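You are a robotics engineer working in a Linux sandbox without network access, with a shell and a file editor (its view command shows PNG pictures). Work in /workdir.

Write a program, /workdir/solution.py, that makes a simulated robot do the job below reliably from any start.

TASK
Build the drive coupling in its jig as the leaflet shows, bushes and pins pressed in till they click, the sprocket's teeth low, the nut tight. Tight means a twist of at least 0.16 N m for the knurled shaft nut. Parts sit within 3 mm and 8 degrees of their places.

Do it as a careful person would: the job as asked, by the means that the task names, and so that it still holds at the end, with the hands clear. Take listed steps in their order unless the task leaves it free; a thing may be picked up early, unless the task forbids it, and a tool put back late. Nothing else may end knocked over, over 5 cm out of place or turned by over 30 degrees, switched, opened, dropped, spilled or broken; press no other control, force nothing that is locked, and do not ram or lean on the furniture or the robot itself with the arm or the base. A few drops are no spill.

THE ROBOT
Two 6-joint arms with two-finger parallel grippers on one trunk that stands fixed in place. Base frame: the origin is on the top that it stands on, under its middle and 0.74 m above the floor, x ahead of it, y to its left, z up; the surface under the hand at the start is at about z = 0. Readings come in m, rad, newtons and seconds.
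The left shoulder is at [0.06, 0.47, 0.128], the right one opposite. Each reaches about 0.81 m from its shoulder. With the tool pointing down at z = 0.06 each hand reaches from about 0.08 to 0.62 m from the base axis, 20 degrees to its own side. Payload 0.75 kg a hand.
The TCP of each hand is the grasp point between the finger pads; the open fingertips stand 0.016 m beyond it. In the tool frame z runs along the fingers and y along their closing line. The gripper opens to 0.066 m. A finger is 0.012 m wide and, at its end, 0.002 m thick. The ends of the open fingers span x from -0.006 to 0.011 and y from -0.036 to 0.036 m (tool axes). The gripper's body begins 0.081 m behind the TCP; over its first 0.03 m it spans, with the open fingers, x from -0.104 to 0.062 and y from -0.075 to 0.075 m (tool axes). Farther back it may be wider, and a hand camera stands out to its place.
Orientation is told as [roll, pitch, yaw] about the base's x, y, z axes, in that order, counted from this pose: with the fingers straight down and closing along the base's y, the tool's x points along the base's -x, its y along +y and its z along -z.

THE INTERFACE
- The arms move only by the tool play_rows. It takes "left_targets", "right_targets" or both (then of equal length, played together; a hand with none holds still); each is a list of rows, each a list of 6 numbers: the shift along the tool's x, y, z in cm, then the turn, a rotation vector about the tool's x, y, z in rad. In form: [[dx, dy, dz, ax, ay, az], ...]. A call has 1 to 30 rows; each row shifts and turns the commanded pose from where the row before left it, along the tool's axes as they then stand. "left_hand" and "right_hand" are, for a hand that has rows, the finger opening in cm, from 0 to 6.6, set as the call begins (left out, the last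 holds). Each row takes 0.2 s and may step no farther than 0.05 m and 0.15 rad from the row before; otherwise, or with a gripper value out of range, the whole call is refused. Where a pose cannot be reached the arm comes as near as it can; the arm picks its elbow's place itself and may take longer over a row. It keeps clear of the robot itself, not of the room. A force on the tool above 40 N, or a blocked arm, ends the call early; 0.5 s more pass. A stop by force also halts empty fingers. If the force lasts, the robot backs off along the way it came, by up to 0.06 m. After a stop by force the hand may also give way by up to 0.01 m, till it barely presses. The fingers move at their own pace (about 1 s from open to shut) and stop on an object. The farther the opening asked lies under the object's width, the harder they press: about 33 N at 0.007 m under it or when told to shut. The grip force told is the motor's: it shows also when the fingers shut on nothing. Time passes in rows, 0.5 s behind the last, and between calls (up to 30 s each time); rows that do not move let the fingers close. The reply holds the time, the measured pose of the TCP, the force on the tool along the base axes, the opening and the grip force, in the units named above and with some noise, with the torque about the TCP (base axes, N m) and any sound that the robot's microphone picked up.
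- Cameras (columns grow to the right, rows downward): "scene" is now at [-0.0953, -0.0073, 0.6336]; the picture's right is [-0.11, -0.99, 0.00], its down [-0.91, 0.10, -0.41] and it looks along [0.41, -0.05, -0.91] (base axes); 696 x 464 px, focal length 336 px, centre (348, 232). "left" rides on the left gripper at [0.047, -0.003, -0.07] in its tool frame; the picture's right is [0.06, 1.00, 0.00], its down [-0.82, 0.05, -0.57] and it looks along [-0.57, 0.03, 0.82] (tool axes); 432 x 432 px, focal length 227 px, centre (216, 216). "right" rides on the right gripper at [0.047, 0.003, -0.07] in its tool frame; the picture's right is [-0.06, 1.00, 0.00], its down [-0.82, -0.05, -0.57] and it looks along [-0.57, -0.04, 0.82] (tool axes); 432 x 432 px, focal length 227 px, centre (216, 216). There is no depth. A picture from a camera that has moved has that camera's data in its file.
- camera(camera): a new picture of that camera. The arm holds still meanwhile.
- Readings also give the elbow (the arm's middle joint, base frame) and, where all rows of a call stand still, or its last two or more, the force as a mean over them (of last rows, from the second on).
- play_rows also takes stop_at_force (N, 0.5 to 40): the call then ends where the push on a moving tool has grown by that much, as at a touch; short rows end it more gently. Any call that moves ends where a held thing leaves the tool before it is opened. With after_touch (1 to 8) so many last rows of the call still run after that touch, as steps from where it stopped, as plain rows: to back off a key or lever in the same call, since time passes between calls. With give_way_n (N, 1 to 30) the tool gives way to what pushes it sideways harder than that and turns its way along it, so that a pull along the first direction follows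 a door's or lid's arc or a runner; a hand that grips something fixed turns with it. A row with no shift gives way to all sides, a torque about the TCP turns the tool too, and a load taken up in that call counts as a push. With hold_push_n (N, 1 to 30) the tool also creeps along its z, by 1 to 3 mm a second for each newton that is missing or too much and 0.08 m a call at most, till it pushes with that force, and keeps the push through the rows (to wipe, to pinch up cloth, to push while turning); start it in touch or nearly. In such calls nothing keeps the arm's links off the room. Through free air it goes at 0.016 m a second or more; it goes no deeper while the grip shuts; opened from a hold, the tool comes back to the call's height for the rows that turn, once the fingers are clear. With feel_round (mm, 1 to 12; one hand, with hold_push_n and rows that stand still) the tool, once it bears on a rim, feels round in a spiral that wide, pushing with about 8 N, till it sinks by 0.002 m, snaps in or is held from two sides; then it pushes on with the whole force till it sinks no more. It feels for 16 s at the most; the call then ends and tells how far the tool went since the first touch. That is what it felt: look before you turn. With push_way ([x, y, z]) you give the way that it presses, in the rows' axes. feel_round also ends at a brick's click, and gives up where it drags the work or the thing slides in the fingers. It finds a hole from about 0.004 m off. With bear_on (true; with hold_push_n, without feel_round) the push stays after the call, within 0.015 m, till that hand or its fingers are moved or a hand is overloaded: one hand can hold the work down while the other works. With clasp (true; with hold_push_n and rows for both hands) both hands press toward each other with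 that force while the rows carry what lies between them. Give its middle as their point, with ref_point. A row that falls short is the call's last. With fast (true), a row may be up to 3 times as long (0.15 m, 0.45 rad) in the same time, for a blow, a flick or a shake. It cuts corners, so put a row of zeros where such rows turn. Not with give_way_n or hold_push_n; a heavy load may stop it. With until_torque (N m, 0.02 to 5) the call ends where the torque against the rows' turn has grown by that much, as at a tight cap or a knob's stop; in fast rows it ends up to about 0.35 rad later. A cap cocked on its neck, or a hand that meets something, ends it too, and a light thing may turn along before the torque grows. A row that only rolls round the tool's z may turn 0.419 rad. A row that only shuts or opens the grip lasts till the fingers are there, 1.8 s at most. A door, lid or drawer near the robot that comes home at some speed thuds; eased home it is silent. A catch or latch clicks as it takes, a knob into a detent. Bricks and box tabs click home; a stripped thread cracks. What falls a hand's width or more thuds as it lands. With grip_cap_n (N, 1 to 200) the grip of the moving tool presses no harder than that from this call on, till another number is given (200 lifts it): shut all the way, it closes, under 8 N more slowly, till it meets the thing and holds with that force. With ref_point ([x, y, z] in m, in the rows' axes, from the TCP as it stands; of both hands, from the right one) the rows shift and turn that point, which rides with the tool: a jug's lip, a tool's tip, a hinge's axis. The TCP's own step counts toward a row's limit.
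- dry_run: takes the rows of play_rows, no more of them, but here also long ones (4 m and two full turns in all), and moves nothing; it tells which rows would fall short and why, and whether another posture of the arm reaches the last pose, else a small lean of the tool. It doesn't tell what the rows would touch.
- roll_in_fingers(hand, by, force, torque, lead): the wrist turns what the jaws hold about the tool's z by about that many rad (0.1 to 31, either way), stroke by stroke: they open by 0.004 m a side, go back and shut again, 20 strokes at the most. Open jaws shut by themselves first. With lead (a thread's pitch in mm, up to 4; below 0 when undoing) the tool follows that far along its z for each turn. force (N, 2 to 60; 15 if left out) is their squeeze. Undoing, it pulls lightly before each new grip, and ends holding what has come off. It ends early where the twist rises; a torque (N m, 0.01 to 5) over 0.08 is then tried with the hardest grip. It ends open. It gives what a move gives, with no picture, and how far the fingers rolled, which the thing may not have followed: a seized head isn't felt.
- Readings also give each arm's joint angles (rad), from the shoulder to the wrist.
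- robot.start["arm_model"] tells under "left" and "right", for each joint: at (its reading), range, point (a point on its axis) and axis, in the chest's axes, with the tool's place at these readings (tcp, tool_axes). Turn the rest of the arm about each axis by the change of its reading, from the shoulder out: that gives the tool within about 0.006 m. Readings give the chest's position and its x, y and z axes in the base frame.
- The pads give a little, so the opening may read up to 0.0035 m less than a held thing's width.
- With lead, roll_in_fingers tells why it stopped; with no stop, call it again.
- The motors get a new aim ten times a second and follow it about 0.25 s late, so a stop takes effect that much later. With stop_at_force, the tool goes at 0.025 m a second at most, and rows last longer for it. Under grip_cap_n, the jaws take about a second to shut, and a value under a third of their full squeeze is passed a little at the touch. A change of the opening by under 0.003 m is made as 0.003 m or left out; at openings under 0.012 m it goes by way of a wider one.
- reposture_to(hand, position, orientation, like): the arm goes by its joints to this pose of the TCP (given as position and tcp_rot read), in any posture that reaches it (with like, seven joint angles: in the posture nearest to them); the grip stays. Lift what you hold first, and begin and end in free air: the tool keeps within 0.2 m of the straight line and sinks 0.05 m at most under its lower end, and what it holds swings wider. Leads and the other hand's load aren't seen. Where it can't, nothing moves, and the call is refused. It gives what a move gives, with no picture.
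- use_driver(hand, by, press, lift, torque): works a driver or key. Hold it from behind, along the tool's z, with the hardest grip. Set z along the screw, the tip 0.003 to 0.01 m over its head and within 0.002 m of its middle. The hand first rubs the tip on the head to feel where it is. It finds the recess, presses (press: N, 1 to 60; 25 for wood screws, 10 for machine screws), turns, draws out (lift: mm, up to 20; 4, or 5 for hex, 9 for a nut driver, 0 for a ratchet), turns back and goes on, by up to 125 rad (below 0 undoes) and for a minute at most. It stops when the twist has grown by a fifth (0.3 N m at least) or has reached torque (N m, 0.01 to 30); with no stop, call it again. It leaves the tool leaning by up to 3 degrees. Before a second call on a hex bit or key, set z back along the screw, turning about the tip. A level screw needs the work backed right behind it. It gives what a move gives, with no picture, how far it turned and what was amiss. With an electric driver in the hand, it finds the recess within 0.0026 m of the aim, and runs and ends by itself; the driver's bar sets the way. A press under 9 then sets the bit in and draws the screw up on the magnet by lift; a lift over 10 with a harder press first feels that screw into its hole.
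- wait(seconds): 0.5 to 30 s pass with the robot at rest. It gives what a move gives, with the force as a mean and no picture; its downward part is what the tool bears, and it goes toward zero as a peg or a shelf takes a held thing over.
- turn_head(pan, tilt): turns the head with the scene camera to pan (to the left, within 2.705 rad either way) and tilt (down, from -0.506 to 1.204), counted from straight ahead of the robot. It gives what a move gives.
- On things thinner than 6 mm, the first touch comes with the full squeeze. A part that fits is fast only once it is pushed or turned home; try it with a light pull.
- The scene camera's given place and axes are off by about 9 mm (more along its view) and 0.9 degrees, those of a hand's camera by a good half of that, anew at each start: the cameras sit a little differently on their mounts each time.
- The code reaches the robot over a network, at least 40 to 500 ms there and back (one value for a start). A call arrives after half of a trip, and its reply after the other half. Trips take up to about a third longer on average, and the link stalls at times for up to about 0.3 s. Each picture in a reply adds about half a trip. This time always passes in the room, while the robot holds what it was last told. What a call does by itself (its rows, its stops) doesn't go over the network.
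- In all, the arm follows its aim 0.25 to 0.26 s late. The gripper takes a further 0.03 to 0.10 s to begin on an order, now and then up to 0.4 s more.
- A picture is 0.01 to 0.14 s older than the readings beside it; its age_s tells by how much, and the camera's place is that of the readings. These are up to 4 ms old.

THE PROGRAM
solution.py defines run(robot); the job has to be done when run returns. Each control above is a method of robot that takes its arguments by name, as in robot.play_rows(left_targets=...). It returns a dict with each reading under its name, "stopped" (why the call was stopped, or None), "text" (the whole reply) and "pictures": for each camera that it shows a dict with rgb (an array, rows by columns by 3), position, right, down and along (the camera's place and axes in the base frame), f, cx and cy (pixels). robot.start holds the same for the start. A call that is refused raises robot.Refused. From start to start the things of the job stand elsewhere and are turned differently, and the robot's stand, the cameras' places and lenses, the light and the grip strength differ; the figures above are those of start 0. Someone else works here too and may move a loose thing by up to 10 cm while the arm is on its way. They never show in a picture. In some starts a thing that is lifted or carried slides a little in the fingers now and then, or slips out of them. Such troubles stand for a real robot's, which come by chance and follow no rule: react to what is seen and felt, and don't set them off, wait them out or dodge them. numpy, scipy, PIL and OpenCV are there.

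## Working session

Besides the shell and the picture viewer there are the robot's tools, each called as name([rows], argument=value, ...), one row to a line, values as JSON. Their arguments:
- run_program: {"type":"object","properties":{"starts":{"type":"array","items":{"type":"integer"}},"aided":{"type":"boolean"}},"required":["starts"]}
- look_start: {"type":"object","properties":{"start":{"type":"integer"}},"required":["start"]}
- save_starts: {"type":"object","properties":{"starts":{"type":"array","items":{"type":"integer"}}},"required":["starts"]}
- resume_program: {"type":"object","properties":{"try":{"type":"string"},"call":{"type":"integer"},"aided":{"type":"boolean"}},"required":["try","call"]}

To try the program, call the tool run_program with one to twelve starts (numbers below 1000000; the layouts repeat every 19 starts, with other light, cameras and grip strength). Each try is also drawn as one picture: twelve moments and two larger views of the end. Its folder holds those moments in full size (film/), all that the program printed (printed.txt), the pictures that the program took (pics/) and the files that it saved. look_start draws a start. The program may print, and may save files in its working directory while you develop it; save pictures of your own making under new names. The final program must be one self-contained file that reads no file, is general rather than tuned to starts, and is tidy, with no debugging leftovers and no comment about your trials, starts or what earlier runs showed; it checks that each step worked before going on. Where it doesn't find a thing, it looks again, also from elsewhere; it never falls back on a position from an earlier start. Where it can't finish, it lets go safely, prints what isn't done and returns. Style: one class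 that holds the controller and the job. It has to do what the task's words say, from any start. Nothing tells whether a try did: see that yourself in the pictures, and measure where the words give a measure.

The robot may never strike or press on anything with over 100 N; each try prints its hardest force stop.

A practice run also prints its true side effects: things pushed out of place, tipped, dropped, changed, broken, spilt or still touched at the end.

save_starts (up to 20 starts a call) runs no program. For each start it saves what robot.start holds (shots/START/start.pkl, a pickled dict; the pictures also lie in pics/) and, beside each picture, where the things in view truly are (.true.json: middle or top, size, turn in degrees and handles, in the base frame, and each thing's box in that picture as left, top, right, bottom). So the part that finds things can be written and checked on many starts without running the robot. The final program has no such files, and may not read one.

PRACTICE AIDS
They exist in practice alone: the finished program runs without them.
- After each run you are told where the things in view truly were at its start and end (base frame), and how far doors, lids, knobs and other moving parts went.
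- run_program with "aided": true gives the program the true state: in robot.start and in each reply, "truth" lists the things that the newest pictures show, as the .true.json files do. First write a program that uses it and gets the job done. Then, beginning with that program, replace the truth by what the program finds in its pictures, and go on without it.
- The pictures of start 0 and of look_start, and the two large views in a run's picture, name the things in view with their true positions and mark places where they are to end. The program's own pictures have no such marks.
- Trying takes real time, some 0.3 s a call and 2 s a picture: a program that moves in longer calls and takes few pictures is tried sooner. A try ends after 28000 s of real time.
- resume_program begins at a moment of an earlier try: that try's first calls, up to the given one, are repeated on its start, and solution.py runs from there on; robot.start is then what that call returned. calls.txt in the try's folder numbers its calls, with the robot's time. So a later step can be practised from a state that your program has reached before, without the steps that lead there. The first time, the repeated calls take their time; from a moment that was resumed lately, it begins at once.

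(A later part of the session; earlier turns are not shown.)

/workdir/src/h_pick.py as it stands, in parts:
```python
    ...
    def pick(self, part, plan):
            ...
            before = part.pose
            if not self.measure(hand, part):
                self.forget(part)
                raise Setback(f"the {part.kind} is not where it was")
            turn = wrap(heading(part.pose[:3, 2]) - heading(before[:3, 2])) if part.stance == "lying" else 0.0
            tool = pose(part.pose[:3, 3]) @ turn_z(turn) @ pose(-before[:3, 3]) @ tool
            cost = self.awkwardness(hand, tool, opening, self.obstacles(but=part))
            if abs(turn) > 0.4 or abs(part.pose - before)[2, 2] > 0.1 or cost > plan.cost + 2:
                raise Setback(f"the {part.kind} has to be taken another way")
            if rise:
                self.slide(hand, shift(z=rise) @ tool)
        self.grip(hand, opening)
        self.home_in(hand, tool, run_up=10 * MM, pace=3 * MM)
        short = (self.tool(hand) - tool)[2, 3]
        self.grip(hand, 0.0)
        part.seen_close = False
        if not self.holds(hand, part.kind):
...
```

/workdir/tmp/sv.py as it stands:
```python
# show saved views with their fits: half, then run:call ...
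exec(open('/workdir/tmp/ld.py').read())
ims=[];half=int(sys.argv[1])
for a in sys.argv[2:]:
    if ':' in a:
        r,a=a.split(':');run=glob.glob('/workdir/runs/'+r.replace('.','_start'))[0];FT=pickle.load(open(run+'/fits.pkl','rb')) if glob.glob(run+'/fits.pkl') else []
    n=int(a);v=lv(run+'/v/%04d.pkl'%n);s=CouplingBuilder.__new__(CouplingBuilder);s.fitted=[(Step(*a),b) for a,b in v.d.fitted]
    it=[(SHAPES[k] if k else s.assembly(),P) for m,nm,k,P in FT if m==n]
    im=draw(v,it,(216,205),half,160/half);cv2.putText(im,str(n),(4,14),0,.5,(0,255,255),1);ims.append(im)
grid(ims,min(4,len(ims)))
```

```bash
cd /workdir; for d in runs/033_*; do echo "=== $d"; grep -E "KNOCK|^GO|Setback|lying|inverted|SEARCH|HOME|NUT|Not fit|built|Error|PUT" $d/out.txt | sed 's/array//g; s/  */ /g; s/ cpu.*//; s/has to be taken another way/ANOTHER/' | cut -c1-125; done
```

```text
=== runs/033_start0
KNOCK bush lying [(83, [0.075, 0.225, 0.011])]
KNOCK nut lying [(90, [0.123, -0.22, 0.015])]
 measure 88 q 0.54 [ 10.4 -19.3 -0.5 179.3] lying
GO 105
## bush lying left cost 0.4 lean 23 [0.09 0.22] ov 0.80 ('put', ([ 0.2 , -0.18]))
 measure 153 q 0.80 [2.3 0.8 0.5 1.2] lying
 measure 155 q 0.86 [ 0.1 -0.1 0.2 -0.3] lying
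 SEARCH collar 755 764 [([ 0.03, -0.16])]
Setback: the right arm was stopped: stopped in row 5 (right hand): the held thing left the tool; the commanded pose is now th
## nut lying right cost 0.3 lean 30 [ 0.12 -0.22] ov 0.76 ('put', ([0.2 , 0.14]))
 measure 868 q 0.58 [ 6.8 -12.4 -0.3 176.3] lying
Setback: the nut ANOTHER.
## nut lying right cost 0.2 lean 30 [ 0.13 -0.23] ov 0.76 ('put', ([0.2 , 0.14]))
 measure 876 q 0.69 [ -9.7 18.6 -0.4 -179.1] lying
Setback: the nut ANOTHER.
## nut lying right cost 0.3 lean 30 [ 0.12 -0.21] ov 0.76 ('put', ([0.2 , 0.14]))
 measure 884 q 0.76 [ 7. -19.9 -1.5 179.2] lying
Setback: the nut ANOTHER.
## nut lying right cost 0.3 lean 30 [ 0.13 -0.23] ov 0.76 ('put', ([0.2 , 0.14]))
 measure 892 q 0.74 [ -6.5 20.2 1.5 -179.9] lying
Setback: the nut ANOTHER.
## nut lying right cost 0.3 lean 30 [ 0.12 -0.21] ov 0.76 ('put', ([0.2 , 0.14]))
 measure 900 q 0.74 [-1.3 -0.6 -1.6 0.5] lying
 measure 902 q 0.74 [ 0.1 0.3 0.2 -0.7] lying
 NUT n 81 base 0.15 [0.18 0.18 0.15 0.07 0.05 0.02 0.26 0.16] tip 4.1 Fz 14.6 hub yaw -3
The coupling is built and its nut is tight.
=== runs/033_start1
KNOCK nut lying [(90, [0.189, -0.302, 0.014])]
KNOCK ring lying [(90, [0.149, -0.221, 0.022])]
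GO 126
## ring lying right cost 0.2 lean 30 [ 0.16 -0.21] ov 0.82 ('put', ([0.08, 0.14]))
 measure 131 q 0.76 [-4.9 -2.6 -1.4 1.5] lying
 measure 133 q 0.71 [ 8.1 -4.3 0.7 -179.8] lying
Setback: the ring ANOTHER.
## ring lying right cost 0.1 lean 30 [ 0.16 -0.22] ov 0.82 ('put', ([0.08, 0.14]))
 measure 141 q 0.74 [-0.1 -1. -0.5 -0.2] lying
 measure 143 q 0.77 [-0.5 0. 1.7 -0.2] lying
Setback: the pin ANOTHER.
 HOME 677 True 11 (-0.7 0.4 1.1 F0,-7,4) (-0.6 0.4 1.0 F-0,-6,6) (-0.7 0.6 1.1 F1,-5,11) (-0.5 0.7 1.0 F2,-1,9) (-0.5 0.6 1.0
## nut lying right cost 0.1 lean 6 [ 0.21 -0.29] ov 0.70 ('put', ([ 0.12, -0.18]))
 measure 871 q 0.60 [ -3.5 -20.2 -1. -132.8] lying
Setback: the nut ANOTHER.
## nut lying right cost 0.2 lean 30 [ 0.2 -0.31] ov 0.70 ('put', ([0.08, 0.18]))
 measure 879 q 0.72 [-0.3 -1.2 0.1 -1. ] lying
 measure 881 q 0.72 [0.1 0.3 0.2 1.1] lying
 NUT n 74 base 0.13 [ 0.03 -0.03 0. 0.04 0.15 0.16 0.23 0.23] tip 5.2 Fz 13.4 hub yaw -2
The coupling is built and its nut is tight.
=== runs/033_start11
KNOCK bush lying [(83, [0.085, 0.141, 0.011])]
KNOCK ring lying [(90, [0.117, 0.18, 0.022])]
GO 86
## ring lying left cost 0.6 lean 30 [0.12 0.18] ov 0.80 ('put', ([0.36, 0.22]))
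 measure 92 q 0.75 [ -5.1 3.8 -1.5 -179.2] lying
Setback: the ring ANOTHER.
## ring lying left cost 0.1 lean 30 [0.11 0.18] ov 0.80 ('put', ([0.36, 0.22]))
 measure 101 q 0.82 [-1.5 0.2 -0.6 -0.3] lying
 measure 103 q 0.67 [ 0. -0. 1. 0.1] lying
 measure 272 q 0.76 [-1.3 -6.2 8.4 48.9] lying
Setback: the bush ANOTHER.
## bush lying left cost 0.8 lean 23 [0.08 0.13] ov 0.82 ('put', ([ 0.08, -0.14]))
 measure 280 q 0.66 [-0.7 0.8 -0.1 0. ] lying
 measure 282 q 0.77 [ 0.1 -0.2 0.4 0.1] lying
Setback: the pin ANOTHER.
 NUT n 74 base 0.13 [-0.05 -0.03 -0.03 0.01 0.07 0.14 0.2 0.22] tip 5.7 Fz 10.7 hub yaw 1
The coupling is built and its nut is tight.
=== runs/033_start13
KNOCK bush lying [(83, [0.081, -0.179, 0.011])]
KNOCK nut lying [(90, [0.202, -0.141, 0.015])]
 measure 86 q 0.51 [ 0.4 1.9 -0.8 0.1] lying
 measure 88 q 0.53 [0.3 0.1 0. 0.2] lying
KNOCK nut inverted []
 HOME 126 True 13 (0.2 0.4 2.2 F-3,-4,3) (0.3 0.8 2.2 F-1,-3,4) (0.3 0.9 2.2 F-6,-6,5) (0.5 0.9 2.2 F-4,-8,8) (0.7 1.4 2.1 F-
KNOCK bearing lying []
GO 161
Setback: the ring is not where it was.
## bush lying right cost 0.2 lean 23 [ 0.07 -0.19] ov 0.80 ('put', ([0.12, 0.18]))
 measure 213 q 0.77 [ 4.3 -3.5 0.3 6.1] lying
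 measure 215 q 0.73 [-0.2 0.4 0.7 -0.3] lying
Setback: the pin ANOTHER.
Setback: the pin ANOTHER.
Setback: no bearing is in sight.
Setback: no bearing is in sight.
 SEARCH bearing 855 882 [([ 0.17, -0.28])]
 measure 887 q 0.73 [-11.3 -4.2 16.7 -0.4] lying
Setback: the bearing ANOTHER.
## bearing lying right cost 0.1 lean 30 [ 0.16 -0.29] ov 0.70 ('put', ([0.08, 0.18]))
 measure 895 q 0.78 [-1.5 -0.3 -0.5 -1.4] lying
 measure 897 q 0.81 [-0. 0.9 -2.6 1.1] lying
 measure 1038 q 0.80 [ 3. 2.2 17. 0. ] inverted
Setback: the nut ANOTHER.
## nut inverted left cost 1.0 lean 40 [ 0.4 -0.02] ov 0.86 ('put', ([ 0.08, -0.17]))
 measure 1046 q 0.99 [-0.1 0. -1.8 0. ] inverted
 measure 1048 q 0.94 [-0.4 -0.1 -0.7 -0. ] inverted
 HOME 1065 True 16 (1.5 -1.2 1.1 F-1,2,7) (1.6 -1.3 1.0 F-6,6,4) (1.7 -1.3 1.1 F-3,3,7) (1.5 -1.3 1.1 F-2,1,6) (1.5 -1.2 1.0 
## nut lying right cost 0.1 lean 30 [ 0.07 -0.18] ov 0.67 ('put', ([0.08, 0.18]))
 measure 1079 q 0.63 [ 10.8 12.6 -0.9 -168.1] lying
Setback: the nut ANOTHER.
## nut lying right cost 1.3 lean 30 [ 0.08 -0.17] ov 0.67 ('put', ([0.08, 0.18]))
 measure 1088 q 0.72 [-0.8 0.7 -0.7 3.6] lying
 measure 1090 q 0.73 [-0.1 -0.1 -0.5 -0.4] lying
 NUT n 73 base 0.15 [ 0. 0.01 -0.02 -0.02 0.03 0.09 0.21 0.23] tip 6.9 Fz 10.9 hub yaw -1
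The coupling is built and its nut is tight.
=== runs/033_start17
KNOCK bush lying [(83, [0.08, 0.22, 0.011])]
 HOME 83 True 9 (0.1 0.6 2.9 F0,-4,2) (0.1 0.1 1.6 F-2,-5,6) (0.0 0.1 1.7 F-1,1,10) (0.1 0.1 1.7 F-3,-4,15) (0.2 0.2 1.6 F-2,
KNOCK collar lying [(90, [0.166, -0.104, 0.013])]
GO 95
## bush lying left cost 0.4 lean 23 [0.09 0.21] ov 0.77 ('put', ([ 0.12, -0.18]))
 measure 134 q 0.80 [2.2 3.7 1.5 7.5] lying
 measure 136 q 0.81 [-0.1 0.1 0.4 0.2] lying
 measure 781 q 0.87 [-16.3 8. 12.1 -23.3] lying
Setback: the collar ANOTHER.
## collar lying right cost 0.4 lean 30 [ 0.16 -0.1 ] ov 0.89 ('put', ([0.12, 0.18]))
 measure 790 q 0.97 [ 0.8 0.9 -0.1 0.2] lying
 measure 792 q 0.96 [ 0.4 0.1 0.5 -0.2] lying
Setback: the left arm was stopped: stopped in row 5 (left hand): the held thing left the tool; the commanded pose is now the 
 NUT n 75 base 0.14 [0.01 0.02 0.01 0.07 0.11 0.16 0.21 0.22] tip 6.5 Fz 14.1 hub yaw -0
The coupling is built and its nut is tight.
=== runs/033_start5
KNOCK bush lying [(83, [0.155, -0.095, 0.011])]
KNOCK nut lying [(90, [0.107, 0.095, 0.015])]
 measure 89 q 0.56 [-6.9 -4.7 -1. -0.2] lying
 measure 91 q 0.52 [-1.3 -1.5 -0.9 0.6] lying
KNOCK nut inverted []
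KNOCK bearing lying []
GO 135
 measure 227 q 0.79 [ -6.4 -11.5 10.8 46.8] lying
Setback: the bush ANOTHER.
## bush lying right cost 0.2 lean 1 [ 0.15 -0.1 ] ov 0.72 ('put', ([ 0.16, -0.05]))
 measure 344 q 0.83 [ 0.1 -1.3 0.8 0. ] lying
 measure 346 q 0.73 [-0.4 1.7 -0.7 -0.5] lying
 measure 368 q 0.78 [ -5. -11.7 10.7 48.4] lying
Setback: the bush ANOTHER.
## bush lying right cost 0.1 lean 23 [ 0.15 -0.07] ov 0.71 ('put', ([0.08, 0.18]))
 measure 376 q 0.74 [-0.3 0.4 -0.1 0. ] lying
 measure 378 q 0.73 [-0.2 0.1 -0.2 -0.2] lying
 measure 729 q 0.52 [-15.6 -13.5 15.7 47.4] lying
Setback: the bearing ANOTHER.
## bearing lying left cost 0.2 lean 30 [0.2 0.22] ov 0.77 ('put', ([ 0.2 , -0.14]))
 measure 737 q 0.84 [-0.6 1. -0.7 -2.7] lying
 measure 739 q 0.64 [ 1.1 -1.1 -1.1 2.2] lying
 measure 878 q 0.84 [-1.3 0. 16.9 0. ] inverted
Setback: the nut ANOTHER.
## nut inverted right cost 0.4 lean 40 [ 0.11 -0.17] ov 0.92 ('put', ([0.08, 0.13]))
 measure 886 q 0.87 [-0.4 0.2 -0.9 -0. ] inverted
 measure 888 q 0.80 [ 0.1 0.2 0.5 -0. ] inverted
 NUT n 75 base 0.15 [-0.01 0.01 -0.02 0.08 0.12 0.17 0.22 0.23] tip 3.2 Fz 9.3 hub yaw -0
The coupling is built and its nut is tight.
```

```bash
cd /workdir && python3 tmp/sv.py 64 033.0:868 876 884 892 900 902 033.13:1046 1079 && tail -3 runs/033_start0/nut.txt | cut -c1-60,400-1100; sed -n '/nut inverted right/,$p' runs/033_start5/out.txt | cut -c1-120 | head -12
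```

```text
G8.6 0.14/8.6/10 0.09/8.5/12 0.10/8.4/13 0.12/8.4/11 0.11/8.6 0.17/7.0/16 0.13/7.0/13 0.16/6.9/16 0.15/6.9/13 0.14/6.8/13 0.13/6.8/13 0.17/6.8/13 0.14/6.7/13 0.15/6.6/15 0.16/6.6/14 0.16/6.0/16 0.24/5.4/16 0.34/5.2/11 0.33/4.9/7
G8.1 0.33/6.0/20 0.30/5.2/12 0.22/3.4/12 0.20/1.4/11
G9.3 0.17/7.1/17 0.41/5.7/14 0.31/4.1/15
## nut inverted right cost 0.4 lean 40 [ 0.11 -0.17] ov 0.92 ('put', array([0.08, 0.13])) cpu 0.8
   measure 886 q 0.87 [-0.4  0.2 -0.9 -0. ] inverted
   measure 888 q 0.80 [ 0.1  0.2  0.5 -0. ] inverted
   grip 896 0.0277 33.0 tip z 6.1
   held 898 q 0.66 [ 1.3 -0.2 -1.5 -0.1 -1.1 -1.5]
== 13 call 903
## nut  left cost 1.3 lean 0 [0.1  0.12] ov 0.95  cpu 0.1
   measure 909 q 0.78 [-4.7 -5.4 -0.1  0. ] 
   measure 911 q 0.71 [ 0.2 -0.5  0.6 -0. ] 
   grip 920 0.0277 32.9 tip z 1.6
   held 922 q 0.79 [ 0.7  0.  -0.   0.1 -0.2 -0. ]
   held 924 q 0.63 [ 0.2 -0.  -0.3  0.   0.   0. ]
```

View /workdir/tmp/a.png

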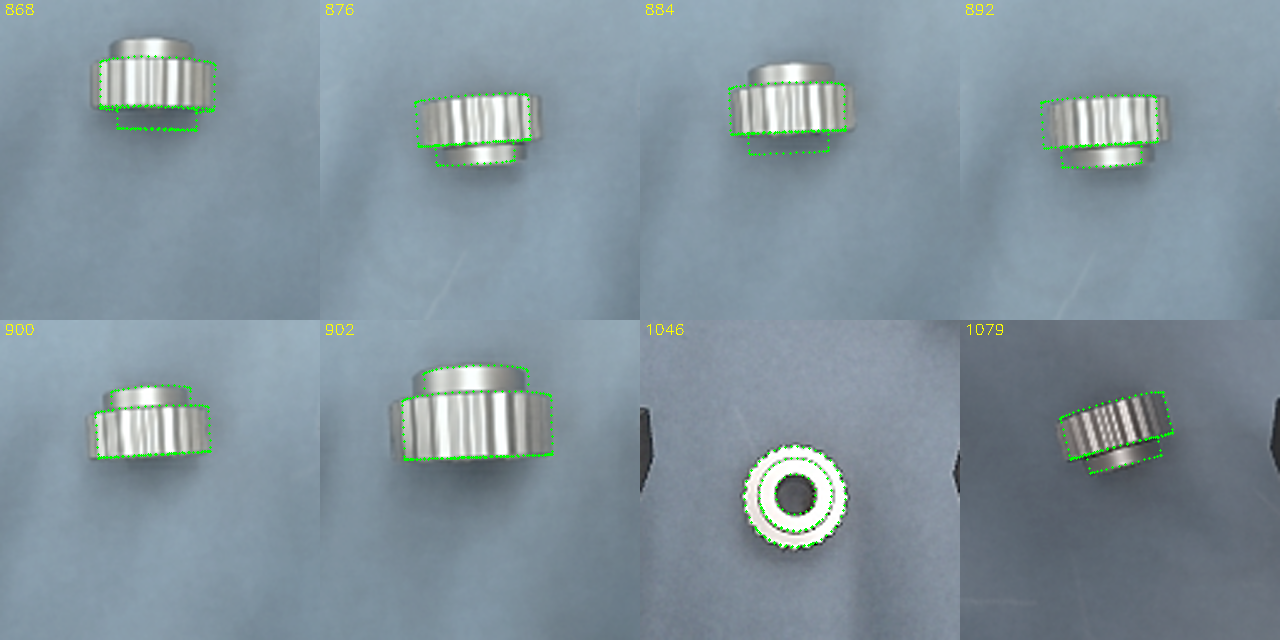

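```bash
cd /workdir && ls && wc -l src/*.py && cat mk.sh && cat src/a_head.py src/b_parts.py
```

```text
mk.sh
o.sh
pics
runs
shots
solution.py
src
start0
tmp
   94 src/a_head.py
  112 src/b_parts.py
  257 src/c_vision.py
   67 src/d_arm.py
  134 src/e_find.py
   94 src/f_room.py
  531 src/g_job.py
  186 src/h_pick.py
  346 src/i_fit.py
 1821 total
#!/bin/bash
cd /workdir; python3 - "$@" <<'PY'
import sys,glob
parts=[open(f).read().strip('\n') for f in sorted(glob.glob('src/*.py'))]
out=parts[0]
for p in parts[1:]: out+=('\n\n' if p.startswith('    ') else '\n\n\n')+p
out+='\n'
if len(sys.argv)>1:
    for a in ("        if fit.quality < 0.5:\n            return self.hub\n","        return (fit.pose - seat)[2, 3] if"):
        assert out.count(a)==1; out=out.replace(a,"        self.last_fit = fit\n"+a)
    out+=open('tmp/dev.py').read()+open(sys.argv[1]).read()
compile(out,'solution.py','exec'); open('solution.py','w').write(out)
PY
"""Build the drive coupling in its jig, in the leaflet's order.

The arms' joint errors and the hand cameras' mounts are calibrated on the lower hub and on
the fingers. Every part is then found, measured and checked by fitting its outline to pictures.
Poses are 4x4 matrices; lengths are in metres and angles in radians unless noted.
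"""
from collections import namedtuple
from functools import lru_cache
from itertools import cycle
from types import SimpleNamespace

import cv2
import numpy as np
from scipy.ndimage import distance_transform_edt, map_coordinates
from scipy.optimize import least_squares
from scipy.spatial.transform import Rotation

MM = 1e-3
DEG = np.pi / 180
UP = np.array([0.0, 0.0, 1.0])
HANDS = ("left", "right")


# ---------------------------------------------------------------- poses

def pose(position=(0, 0, 0), rotation=None):
    matrix = np.eye(4)
    matrix[:3, 3] = position
    if rotation is not None:
        matrix[:3, :3] = rotation
    return matrix


def shift(x=0.0, y=0.0, z=0.0):
    return pose((x, y, z))


def turn_y(angle):
    c, s = np.cos(angle), np.sin(angle)
    return np.array([[c, 0, s, 0], [0, 1, 0, 0], [-s, 0, c, 0], [0, 0, 0, 1.0]])


def turn_z(angle):
    c, s = np.cos(angle), np.sin(angle)
    return np.array([[c, -s, 0, 0], [s, c, 0, 0], [0, 0, 1, 0], [0, 0, 0, 1.0]])


def inverse(matrix):
    return pose(-matrix[:3, :3].T @ matrix[:3, 3], matrix[:3, :3].T)


def carry(matrix, points):
    return np.asarray(points) @ matrix[:3, :3].T + matrix[:3, 3]


def from_twist(twist):
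    return pose(twist[:3], cv2.Rodrigues(np.array(twist[3:], float))[0])


def to_twist(matrix):
    return np.r_[matrix[:3, 3], Rotation.from_matrix(matrix[:3, :3]).as_rotvec()]


def adjoint(matrix):
    """The matrix that takes a twist from a frame to its parent."""
    rotation = matrix[:3, :3]
    return np.block([[rotation, np.cross(matrix[:3, 3], rotation.T).T], [np.zeros((3, 3)), rotation]])


def heading(vector):
    return float(np.arctan2(vector[1], vector[0]))


def wrap(angle, period=2 * np.pi):
    return (angle + period / 2) % period - period / 2


def flat_gap(a, b):
    """Horizontal distance between two poses."""
    return float(np.hypot(*(a[:2, 3] - b[:2, 3])))


def lean(a, b):
    """Angle between the z axes of two poses."""
    return float(np.arccos(np.clip(a[:3, 2] @ b[:3, 2], -1, 1)))


def swing(a, b):
    """The least rotation that takes direction a to direction b."""
    axis = np.cross(a, b)
    size = np.linalg.norm(axis)
    return from_twist(np.r_[0, 0, 0, axis * np.arctan2(size, np.dot(a, b)) / max(size, 1e-12)])


# ---------------------------------------------------------------- parts

# A shape is a set of upright cylinders, plus circles drawn on their faces and straight edges.
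# A cylinder's `edges` name those that show in a picture: t(op), b(ottom), s(ides).
# A line with a depth tops a wall, whose foot is the outline where the wall faces the eye.
# `squash` scales a soft shape along its y.
Solid = namedtuple("Solid", "radius bottom top edges x y")
Circle = namedtuple("Circle", "radius z x y facing")
Line = namedtuple("Line", "start end depth", defaults=(0.0,))
Shape = namedtuple("Shape", "solids circles lines squash", defaults=((), (), 1.0))


def solid(radius, bottom, top, edges="tbs", at=(0, 0)):
    return Solid(radius * MM, bottom * MM, top * MM, edges, at[0] * MM, at[1] * MM)


def circle(radius, z, at=(0, 0), facing=1):
    return Circle(radius * MM, z * MM, at[0] * MM, at[1] * MM, facing)


def bore(radius, top):
    return circle(radius, top), circle(radius, 0, facing=-1)


def teeth(count, root, tip, bottom, top):
    """The edges of a wheel's teeth; root and tip are each a radius and half a tooth's width there."""
    flank = np.array([(root[0], -root[1], top), (tip[0], -tip[1], top)]) * MM
    tooth = np.vstack([flank, flank[::-1] * [1, -1, 1]])
    corners = np.vstack([carry(turn_z(2 * np.pi * i / count), tooth) for i in range(count)])
    return tuple(Line(a, b, (top - bottom) * MM) for a, b in zip(corners, np.roll(corners, -1, axis=0)))


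def raised(shape, z, at=(0, 0)):
    """The shape moved by so many millimetres."""
    dx, dy, dz = at[0] * MM, at[1] * MM, z * MM
    return Shape(
        tuple(s._replace(bottom=s.bottom + dz, top=s.top + dz, x=s.x + dx, y=s.y + dy) for s in shape.solids),
        tuple(c._replace(z=c.z + dz, x=c.x + dx, y=c.y + dy) for c in shape.circles))


def height(shape):
    return max(s.top for s in shape.solids)


def radius(shape):
    return max(s.radius for s in shape.solids)


HOLES = [(38 * np.cos(a), 38 * np.sin(a)) for a in np.pi / 4 + np.arange(4) * np.pi / 2]
HUB_FACE = 59 * MM

# The lower hub's origin is on its face; every other part's is under its foot.
SHAPES = {
    "lower hub": Shape((solid(54.9, -18, 0, "t"), solid(14.7, 0, 14.8, "t")),
                       tuple(circle(10.1, 0, at) for at in HOLES)),
    "upper hub": Shape((solid(54.9, 0, 12.2, "t"), solid(19, 12.2, 26.1), solid(8, 26.1, 65.3, "ts"),
                        solid(4.6, 65.3, 78.3, "ts")), tuple(circle(5.35, 12.2, at) for at in HOLES)),
    "ring": Shape((solid(21.9, 0, 9),), bore(15.8, 9)),
    "bush": Shape((solid(9.7, 0, 16.5), solid(12.1, 16.5, 24.5)), bore(5.7, 24.5)),
    "pin": Shape((solid(4.4, 0, 34), solid(8.2, 34, 45.6, "bs"), solid(7.5, 45.6, 47, "t"))),
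    "bearing": Shape((solid(17.4, 0, 11),), bore(8.5, 11) + bore(11.3, 11) + bore(15.5, 11)),
    "collar": Shape((solid(12.45, 0, 13.8),), bore(8.45, 13.8)),
    "sprocket": Shape((solid(25, 0, 4.2, ""), solid(15.4, 4.2, 16, "t")), (circle(8.65, 16),),
                      teeth(17, (23.7, 3.5), (28.2, 1.1), 2.4, 4.2)),
    "nut": Shape((solid(10, 0, 5), solid(14.3, 5, 16)), bore(5.55, 16)),
}
YAWS = {"upper hub": range(-42, 46, 6), "sprocket": range(-9, 12, 3)}
LOOSE = tuple(kind for kind in SHAPES if kind != "lower hub")
JIG = Shape((solid(60, -59, -49), solid(55, -18, 0), solid(15, 0, 15))
            + tuple(solid(18, -59, -49, at=(x, y)) for x in (-46, -23, 0, 23, 46) for y in (-58, -35, 35, 58)))


def lying(kind, slope, middle):
    """The pose of a part on its side, its top along x and raised by so many degrees."""
    return shift(z=middle * MM) @ turn_y(np.pi / 2 - slope * DEG) @ shift(z=-height(SHAPES[kind]) / 2)


def inverted(kind):
    return shift(z=height(SHAPES[kind])) @ turn_y(np.pi)


# How each part can rest on the bench: its poses over the spot under its middle. It is fitted from
# the first; each of the others, as after a fall, is a quarter turn from the one before.
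STANCES = {
    "upper hub": {"upright": np.eye(4)},
    "ring": {"upright": np.eye(4), "lying": lying("ring", 0, 21.9)},
    "bush": {"upright": np.eye(4), "lying": lying("bush", 7, 11), "inverted": inverted("bush")},
    "pin": {"lying": lying("pin", 6, 7.3)},
    "bearing": {"upright": np.eye(4), "lying": lying("bearing", 0, 17.4)},
    "collar": {"upright": np.eye(4), "lying": lying("collar", 0, 12.45)},
    "sprocket": {"upright": np.eye(4)},
    "nut": {"upright": np.eye(4), "lying": lying("nut", 0, 14.3), "inverted": inverted("nut")},
}
RIGHTED = {(kind, stance): before for kind, stances in STANCES.items()
           for before, stance in zip(stances, list(stances)[1:])}

# From a pin that lies on the bench to one whose shank rests on the jig's plate.
PROPPED = shift(z=40 * MM) @ turn_y(13 * DEG) @ shift(z=-40 * MM)

# Corners of a finger's silhouette, from its outer edge round the tip to its inner edge; y
# counts from the pad.
FINGER = np.array([[13.3, 15.5, -15], [7.6, 0.28, 16], [-2.27, -0.08, 14.9], [-15.3, 3.6, -20]]) * MM


def finger_corners(opening):
    return [(FINGER + [0, opening / 2, 0]) * [1, side, 1] for side in (1, -1)]


def finger_shape(opening):
    return Shape((), lines=tuple(Line(c[i], c[i + 1]) for c in finger_corners(opening) for i in range(3)))
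```

```bash
cd /workdir && cat src/c_vision.py
```

```text
# ---------------------------------------------------------------- pictures

BENCH_RGB = np.array([92.0, 112.0, 134.0], np.float32)

# `quality` is the share of an outline that lies on edges; `evidence` also grows with its length.
Fit = namedtuple("Fit", "pose quality evidence covariance")


def told_pose(picture):
    left, _, right = np.linalg.svd(np.array([picture["right"], picture["down"], picture["along"]]).T)
    return pose(picture["position"], left @ right)


def make_view(picture, camera_pose):
    """A picture with its camera's pose, its gradients and a mask of what is hidden in it."""
    rgb = np.asarray(picture["rgb"], np.float32)
    smooth = cv2.GaussianBlur((rgb / 255) ** 0.8, (0, 0), 0.7)
    return SimpleNamespace(
        rgb=rgb, pose=camera_pose, f=picture["f"], centre=np.array([picture["cx"], picture["cy"]]) - 0.5,
        gx=cv2.Sobel(smooth, cv2.CV_32F, 1, 0) / 8, gy=cv2.Sobel(smooth, cv2.CV_32F, 0, 1) / 8,
        hidden=np.zeros(rgb.shape[:2], bool))


def heed_tint(view):
    """Let edges count more by warmth than by light, so that highlights on steel do not pass for them."""
    red, _, blue = np.moveaxis(cv2.GaussianBlur(view.rgb, (0, 0), 0.7), -1, 0)
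    warmth = (red - blue) / (red + blue + 6)
    view.gx = np.dstack([0.3 * view.gx, 0.45 * cv2.Sobel(warmth, cv2.CV_32F, 1, 0)])
    view.gy = np.dstack([0.3 * view.gy, 0.45 * cv2.Sobel(warmth, cv2.CV_32F, 0, 1)])


def project(view, points):
    local = carry(inverse(view.pose), points)
    return view.centre + view.f * local[..., :2] / np.maximum(local[..., 2:], 5 * MM)


def rays(view, pixels):
    pixels = np.asarray(pixels, float)
    return np.concatenate([(pixels - view.centre) / view.f, np.ones_like(pixels[..., :1])], -1) @ view.pose[:3, :3].T


def on_level(view, pixels, z):
    """Where the pixels' rays meet the level z."""
    ray = rays(view, pixels)
    return view.pose[:3, 3] + ray * (z - view.pose[2, 3]) / np.minimum(ray[..., 2:], -1e-3)


def in_sight(view, pixels):
    rows, columns = view.hidden.shape
    u, v = np.round(pixels).astype(int).T
    seen = (u > 2) & (v > 2) & (u < columns - 3) & (v < rows - 3)
    seen[seen] = ~view.hidden[v[seen], u[seen]]
    return seen


def sample(image, pixels):
    pixels = np.asarray(pixels, np.float32)
    return cv2.remap(image, pixels[..., 0], pixels[..., 1], cv2.INTER_LINEAR, borderMode=cv2.BORDER_CONSTANT)


def paint(view, polygons, grow=0):
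    canvas = np.zeros(view.hidden.shape, np.uint8)
    for polygon in polygons:
        outward = polygon - polygon.mean(0)
        inset = polygon - 0.5 * outward / (np.linalg.norm(outward, axis=1, keepdims=True) + 1e-9)
        corners = np.round(np.clip(inset, -3000, 3000) * 8).astype(np.int32)
        cv2.fillConvexPoly(canvas, cv2.convexHull(corners), 1, shift=3)
    if grow:
        canvas = cv2.dilate(canvas, np.ones((2 * grow + 1,) * 2, np.uint8))
    return canvas > 0


def silhouette(view, shape, place, grow=0):
    angles = np.arange(24) * np.pi / 12
    polygons = []
    for s in shape.solids:
        rim = np.c_[s.x + s.radius * np.cos(angles), s.y + s.radius * np.sin(angles)]
        points = carry(place, np.vstack([np.c_[rim, np.full(24, z)] for z in (s.bottom, s.top)]))
        points = points[carry(inverse(view.pose), points)[:, 2] > 5 * MM]
        if len(points) > 2:
            polygons.append(project(view, points))
    return paint(view, polygons, grow)


def finger_silhouette(view, tool, opening):
    polygons = []
    for corners in finger_corners(opening):
        outer, front, back, inner = project(view, carry(tool, corners))
        ends = [a + (b - a) * 900 / np.linalg.norm(b - a) for a, b in ((front, outer), (back, inner))]
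        polygons.append(np.array([ends[0], front, back, ends[1]]))
    return paint(view, polygons, grow=2)


def unobscured(points, eye, solids):
    """Which of the points no cylinder hides from the eye."""
    sight, free, skin = eye - points, np.ones(len(points), bool), 0.2 * MM
    a = (sight[:, :2] ** 2).sum(1) + 1e-12
    rise = np.where(abs(sight[:, 2]) < 1e-9, 1e-9, sight[:, 2])
    for s in solids:
        offset = points[:, :2] - (s.x, s.y)
        b = (offset * sight[:, :2]).sum(1)
        root = np.sqrt(np.maximum(b * b - a * ((offset ** 2).sum(1) - (s.radius - skin) ** 2), 0))
        low, high = (s.bottom + skin - points[:, 2]) / rise, (s.top - skin - points[:, 2]) / rise
        enter = np.maximum(np.maximum((-b - root) / a, np.minimum(low, high)), 0)
        leave = np.minimum((-b + root) / a, np.maximum(low, high))
        free &= leave <= enter
    return free


def outline(shape, eye, focal):
    """Points and tangents of the edges seen from the eye, all in the shape's frame."""
    density = focal / max(np.linalg.norm(eye), 0.05) / 2.5
    points, tangents = [np.zeros((0, 3))], [np.zeros((0, 3))]

    def add_circle(size, centre, near_side_only=False):
        count = int(np.clip(2 * np.pi * size * density, 16, 120))
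        angles = np.arange(count) * 2 * np.pi / count
        outward = np.c_[np.cos(angles), np.sin(angles), 0 * angles]
        if near_side_only:
            outward = outward[outward @ (eye - centre) > size]
        points.append(centre + size * outward)
        tangents.append(np.cross(UP, outward))

    def add_line(start, end, count):
        points.append(start + (np.arange(count)[:, None] + 0.5) / count * (end - start))
        tangents.append(np.tile((end - start) / np.linalg.norm(end - start), (count, 1)))

    for s in shape.solids:
        if "t" in s.edges:
            add_circle(s.radius, np.array([s.x, s.y, s.top]), eye[2] < s.top)
        if "b" in s.edges:
            add_circle(s.radius, np.array([s.x, s.y, s.bottom]), eye[2] > s.bottom)
        toward = eye[:2] - (s.x, s.y)
        distance = np.hypot(*toward)
        if "s" in s.edges and distance > 1.2 * s.radius:
            count = int(max(2, (s.top - s.bottom) * density * distance / np.linalg.norm(eye)))
            for side in (1, -1):
                angle = heading(toward) + side * np.arccos(s.radius / distance)
                foot = np.array([s.x + s.radius * np.cos(angle), s.y + s.radius * np.sin(angle), s.bottom])
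                add_line(foot, foot + (s.top - s.bottom) * UP, count)
    for c in shape.circles:
        if (eye[2] - c.z) * c.facing > 0:
            add_circle(c.radius, np.array([c.x, c.y, c.z]))
    for start, end, depth in shape.lines:
        (dx, dy, _), (ex, ey, _) = end - start, eye - start
        drop = depth * UP * (dy * ex > dx * ey)
        add_line(start - drop, end - drop, int(np.linalg.norm(end - start) / MM))
    points, tangents = np.vstack(points), np.vstack(tangents)
    free = unobscured(points, eye, shape.solids)
    return np.array([points[free], tangents[free]])


def visible_edges(view, shape, place):
    """The outline's points that the picture shows, with their pixels and normals."""
    scale = np.array([1, shape.squash, 1])
    points, tangents = scale * outline(shape, (inverse(place) @ view.pose)[:3, 3] / scale, view.f)
    pixels = project(view, carry(place, points))
    along = project(view, carry(place, points + 0.1 * MM * tangents)) - pixels
    normals = along[:, ::-1] * [1, -1] / (np.linalg.norm(along, axis=1, keepdims=True) + 1e-12)
    seen = in_sight(view, pixels)
    return points[seen], pixels[seen], normals[seen]


def edge_strength(view, pixels, normals):
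    """The colour gradient across and along each edge, at a row of pixels for each."""
    gx, gy = sample(view.gx, pixels), sample(view.gy, pixels)
    nx, ny = normals[:, None, :1], normals[:, None, 1:]
    return np.linalg.norm(gx * nx + gy * ny, axis=2), np.linalg.norm(gx * ny - gy * nx, axis=2)


def slide_outline(view, shape, place, reach):
    """Slide the outline up to `reach` pixels over the picture; give its best score and the pose there."""
    points, pixels, normals = visible_edges(view, shape, place)
    if len(points) < 12:
        return 0.0, place
    steps = np.arange(-reach, reach + 0.1, 1.5)
    offsets = np.stack(np.meshgrid(steps, steps), -1).reshape(-1, 2)
    stride = 1 + len(points) // 120
    across, along = edge_strength(view, pixels[::stride, None] + offsets, normals[::stride])
    scores = (np.maximum(across - along, 0) / (across + 0.03)).mean(0)
    middle, eye = pixels.mean(0), pose(view.pose[:3, 3])
    turn = swing(rays(view, middle), rays(view, middle + offsets[scores.argmax()]))
    return float(scores.max()), eye @ turn @ inverse(eye) @ place


def fit_outline(view, shape, place, doubt, prior=None, axes=None, spans=(5, 4, 3, 2, 2, 1.5, 1.5)):
    """Refine a pose on the picture's edges.

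    `doubt` is the prior's spread along and about `axes` (its own if left out), in mm and degrees.
    """
    prior = place if prior is None else prior
    spread = np.multiply(doubt, [MM] * 3 + [DEG] * 3)
    pull = adjoint(np.eye(4) if axes is None else inverse(axes) @ prior) / spread[:, None]
    pull = pull.T @ pull
    for span in spans:
        points, pixels, normals = visible_edges(view, shape, place)
        if len(points) < 12:
            return Fit(place, 0.0, 0.0, np.linalg.inv(pull))
        steps = np.arange(-span - 0.5, span + 0.6, 0.5)
        across, along = edge_strength(view, pixels[:, None] + steps[:, None] * normals[:, None], normals)
        inner = across[:, 1:-1]
        peaks = inner * (inner >= across[:, :-2]) * (inner > across[:, 2:]) * (inner > 1.5 * along[:, 1:-1])
        index, best = np.arange(len(points)), (peaks * np.exp(-0.5 * (steps[1:-1] / span) ** 2)).argmax(1)
        before, peak, after = (across[index, best + k] for k in range(3))
        trust = (peaks.max(1) > 0) * peak ** 2 / (peak ** 2 + 0.012 ** 2)
        miss = steps[best + 1] + np.clip(0.25 * (before - after) / np.minimum(before - 2 * peak + after, -1e-9), -1, 1)
        relative = inverse(view.pose) @ place
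        local = carry(relative, points)
        slope = np.c_[normals, -(normals * local[:, :2]).sum(1) / local[:, 2]] * (view.f / local[:, 2:])
        slope = slope @ relative[:3, :3]
        jacobian = np.c_[slope, np.cross(points, slope)]
        home, step = to_twist(inverse(place) @ prior), np.zeros(6)
        for _ in range(4):
            weight = trust / (1 + ((miss - jacobian @ step) / (0.3 * span)) ** 2)
            normal_matrix = jacobian.T @ (jacobian * weight[:, None]) + pull
            step = np.linalg.solve(normal_matrix, jacobian.T @ (weight * miss) + pull @ home)
        place = place @ from_twist(step)
    quality = float(np.mean(trust * (abs(miss - jacobian @ step) < 1)))
    return Fit(place, quality, (quality - 0.3) * len(points), np.linalg.inv(normal_matrix))


def best_fit(fits):
    return max(fits, key=lambda fit: fit.evidence, default=None)


def fit_resting(view, shape, start, reach, yaws=(0,), doubt=(10, 10, 1.5, 0.4, 0.4, 10)):
    """Fit a shape that rests as at `start`, but may lie some pixels off and be turned by so many degrees."""
    middle = carry(start, (0, 0, height(shape) / 2))
    tries = []
    for yaw in yaws:
        turned = pose(middle) @ turn_z(yaw * DEG) @ pose(-middle) @ start
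        score, slid = slide_outline(view, shape, turned, reach)
        spot = on_level(view, project(view, carry(slid, (0, 0, height(shape) / 2))), middle[2])
        tries.append((score, pose(spot - middle) @ turned))
    tries.sort(key=lambda pair: -pair[0])
    return best_fit(fit_outline(view, shape, place, doubt, axes=pose(place[:3, 3])) for _, place in tries[:3])


def classify_pixels(view):
    """Masks of what stands out from the blue bench, and of its colours, evened for light and cast."""
    rgb = cv2.GaussianBlur(view.rgb, (0, 0), 0.6)
    rows, columns = view.hidden.shape
    spots = on_level(view, np.stack(np.meshgrid(np.arange(columns), np.arange(rows)), -1), 0.0)
    within = (spots[..., 0] > -0.2) & (spots[..., 0] < 0.75) & (abs(spots[..., 1]) < 0.7) & ~view.hidden
    tint = (rgb[..., 0] - rgb[..., 2]) / (rgb[..., 0] + rgb[..., 2] + 6)
    usual = np.percentile(tint[within], 25) if within.any() else 0.0
    bare = (within & (abs(tint - usual) < 0.06)).astype(np.float32)[..., None]
    size = int(np.clip(0.06 * view.f / view.pose[2, 3], 15, 60)) | 1
    total = np.dstack([rgb * bare, bare])
    total = cv2.blur(cv2.blur(total, (size, size)), (size, size)) + 0.01 * total.mean((0, 1)) + 1e-6
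    red, green, blue = np.moveaxis(rgb * BENCH_RGB * total[..., 3:] / total[..., :3], -1, 0)
    warmth, light = (red - blue) / (red + blue + 6), (red + green + blue) / BENCH_RGB.sum()
    ruddy = (red - green) / (red + green + 6)
    thing = within & ((warmth > -0.085) | (light < 0.52) | (light > 1.4))
    return SimpleNamespace(thing=thing, bare=within & ~thing, spots=spots, warmth=warmth, light=light, ruddy=ruddy)
```

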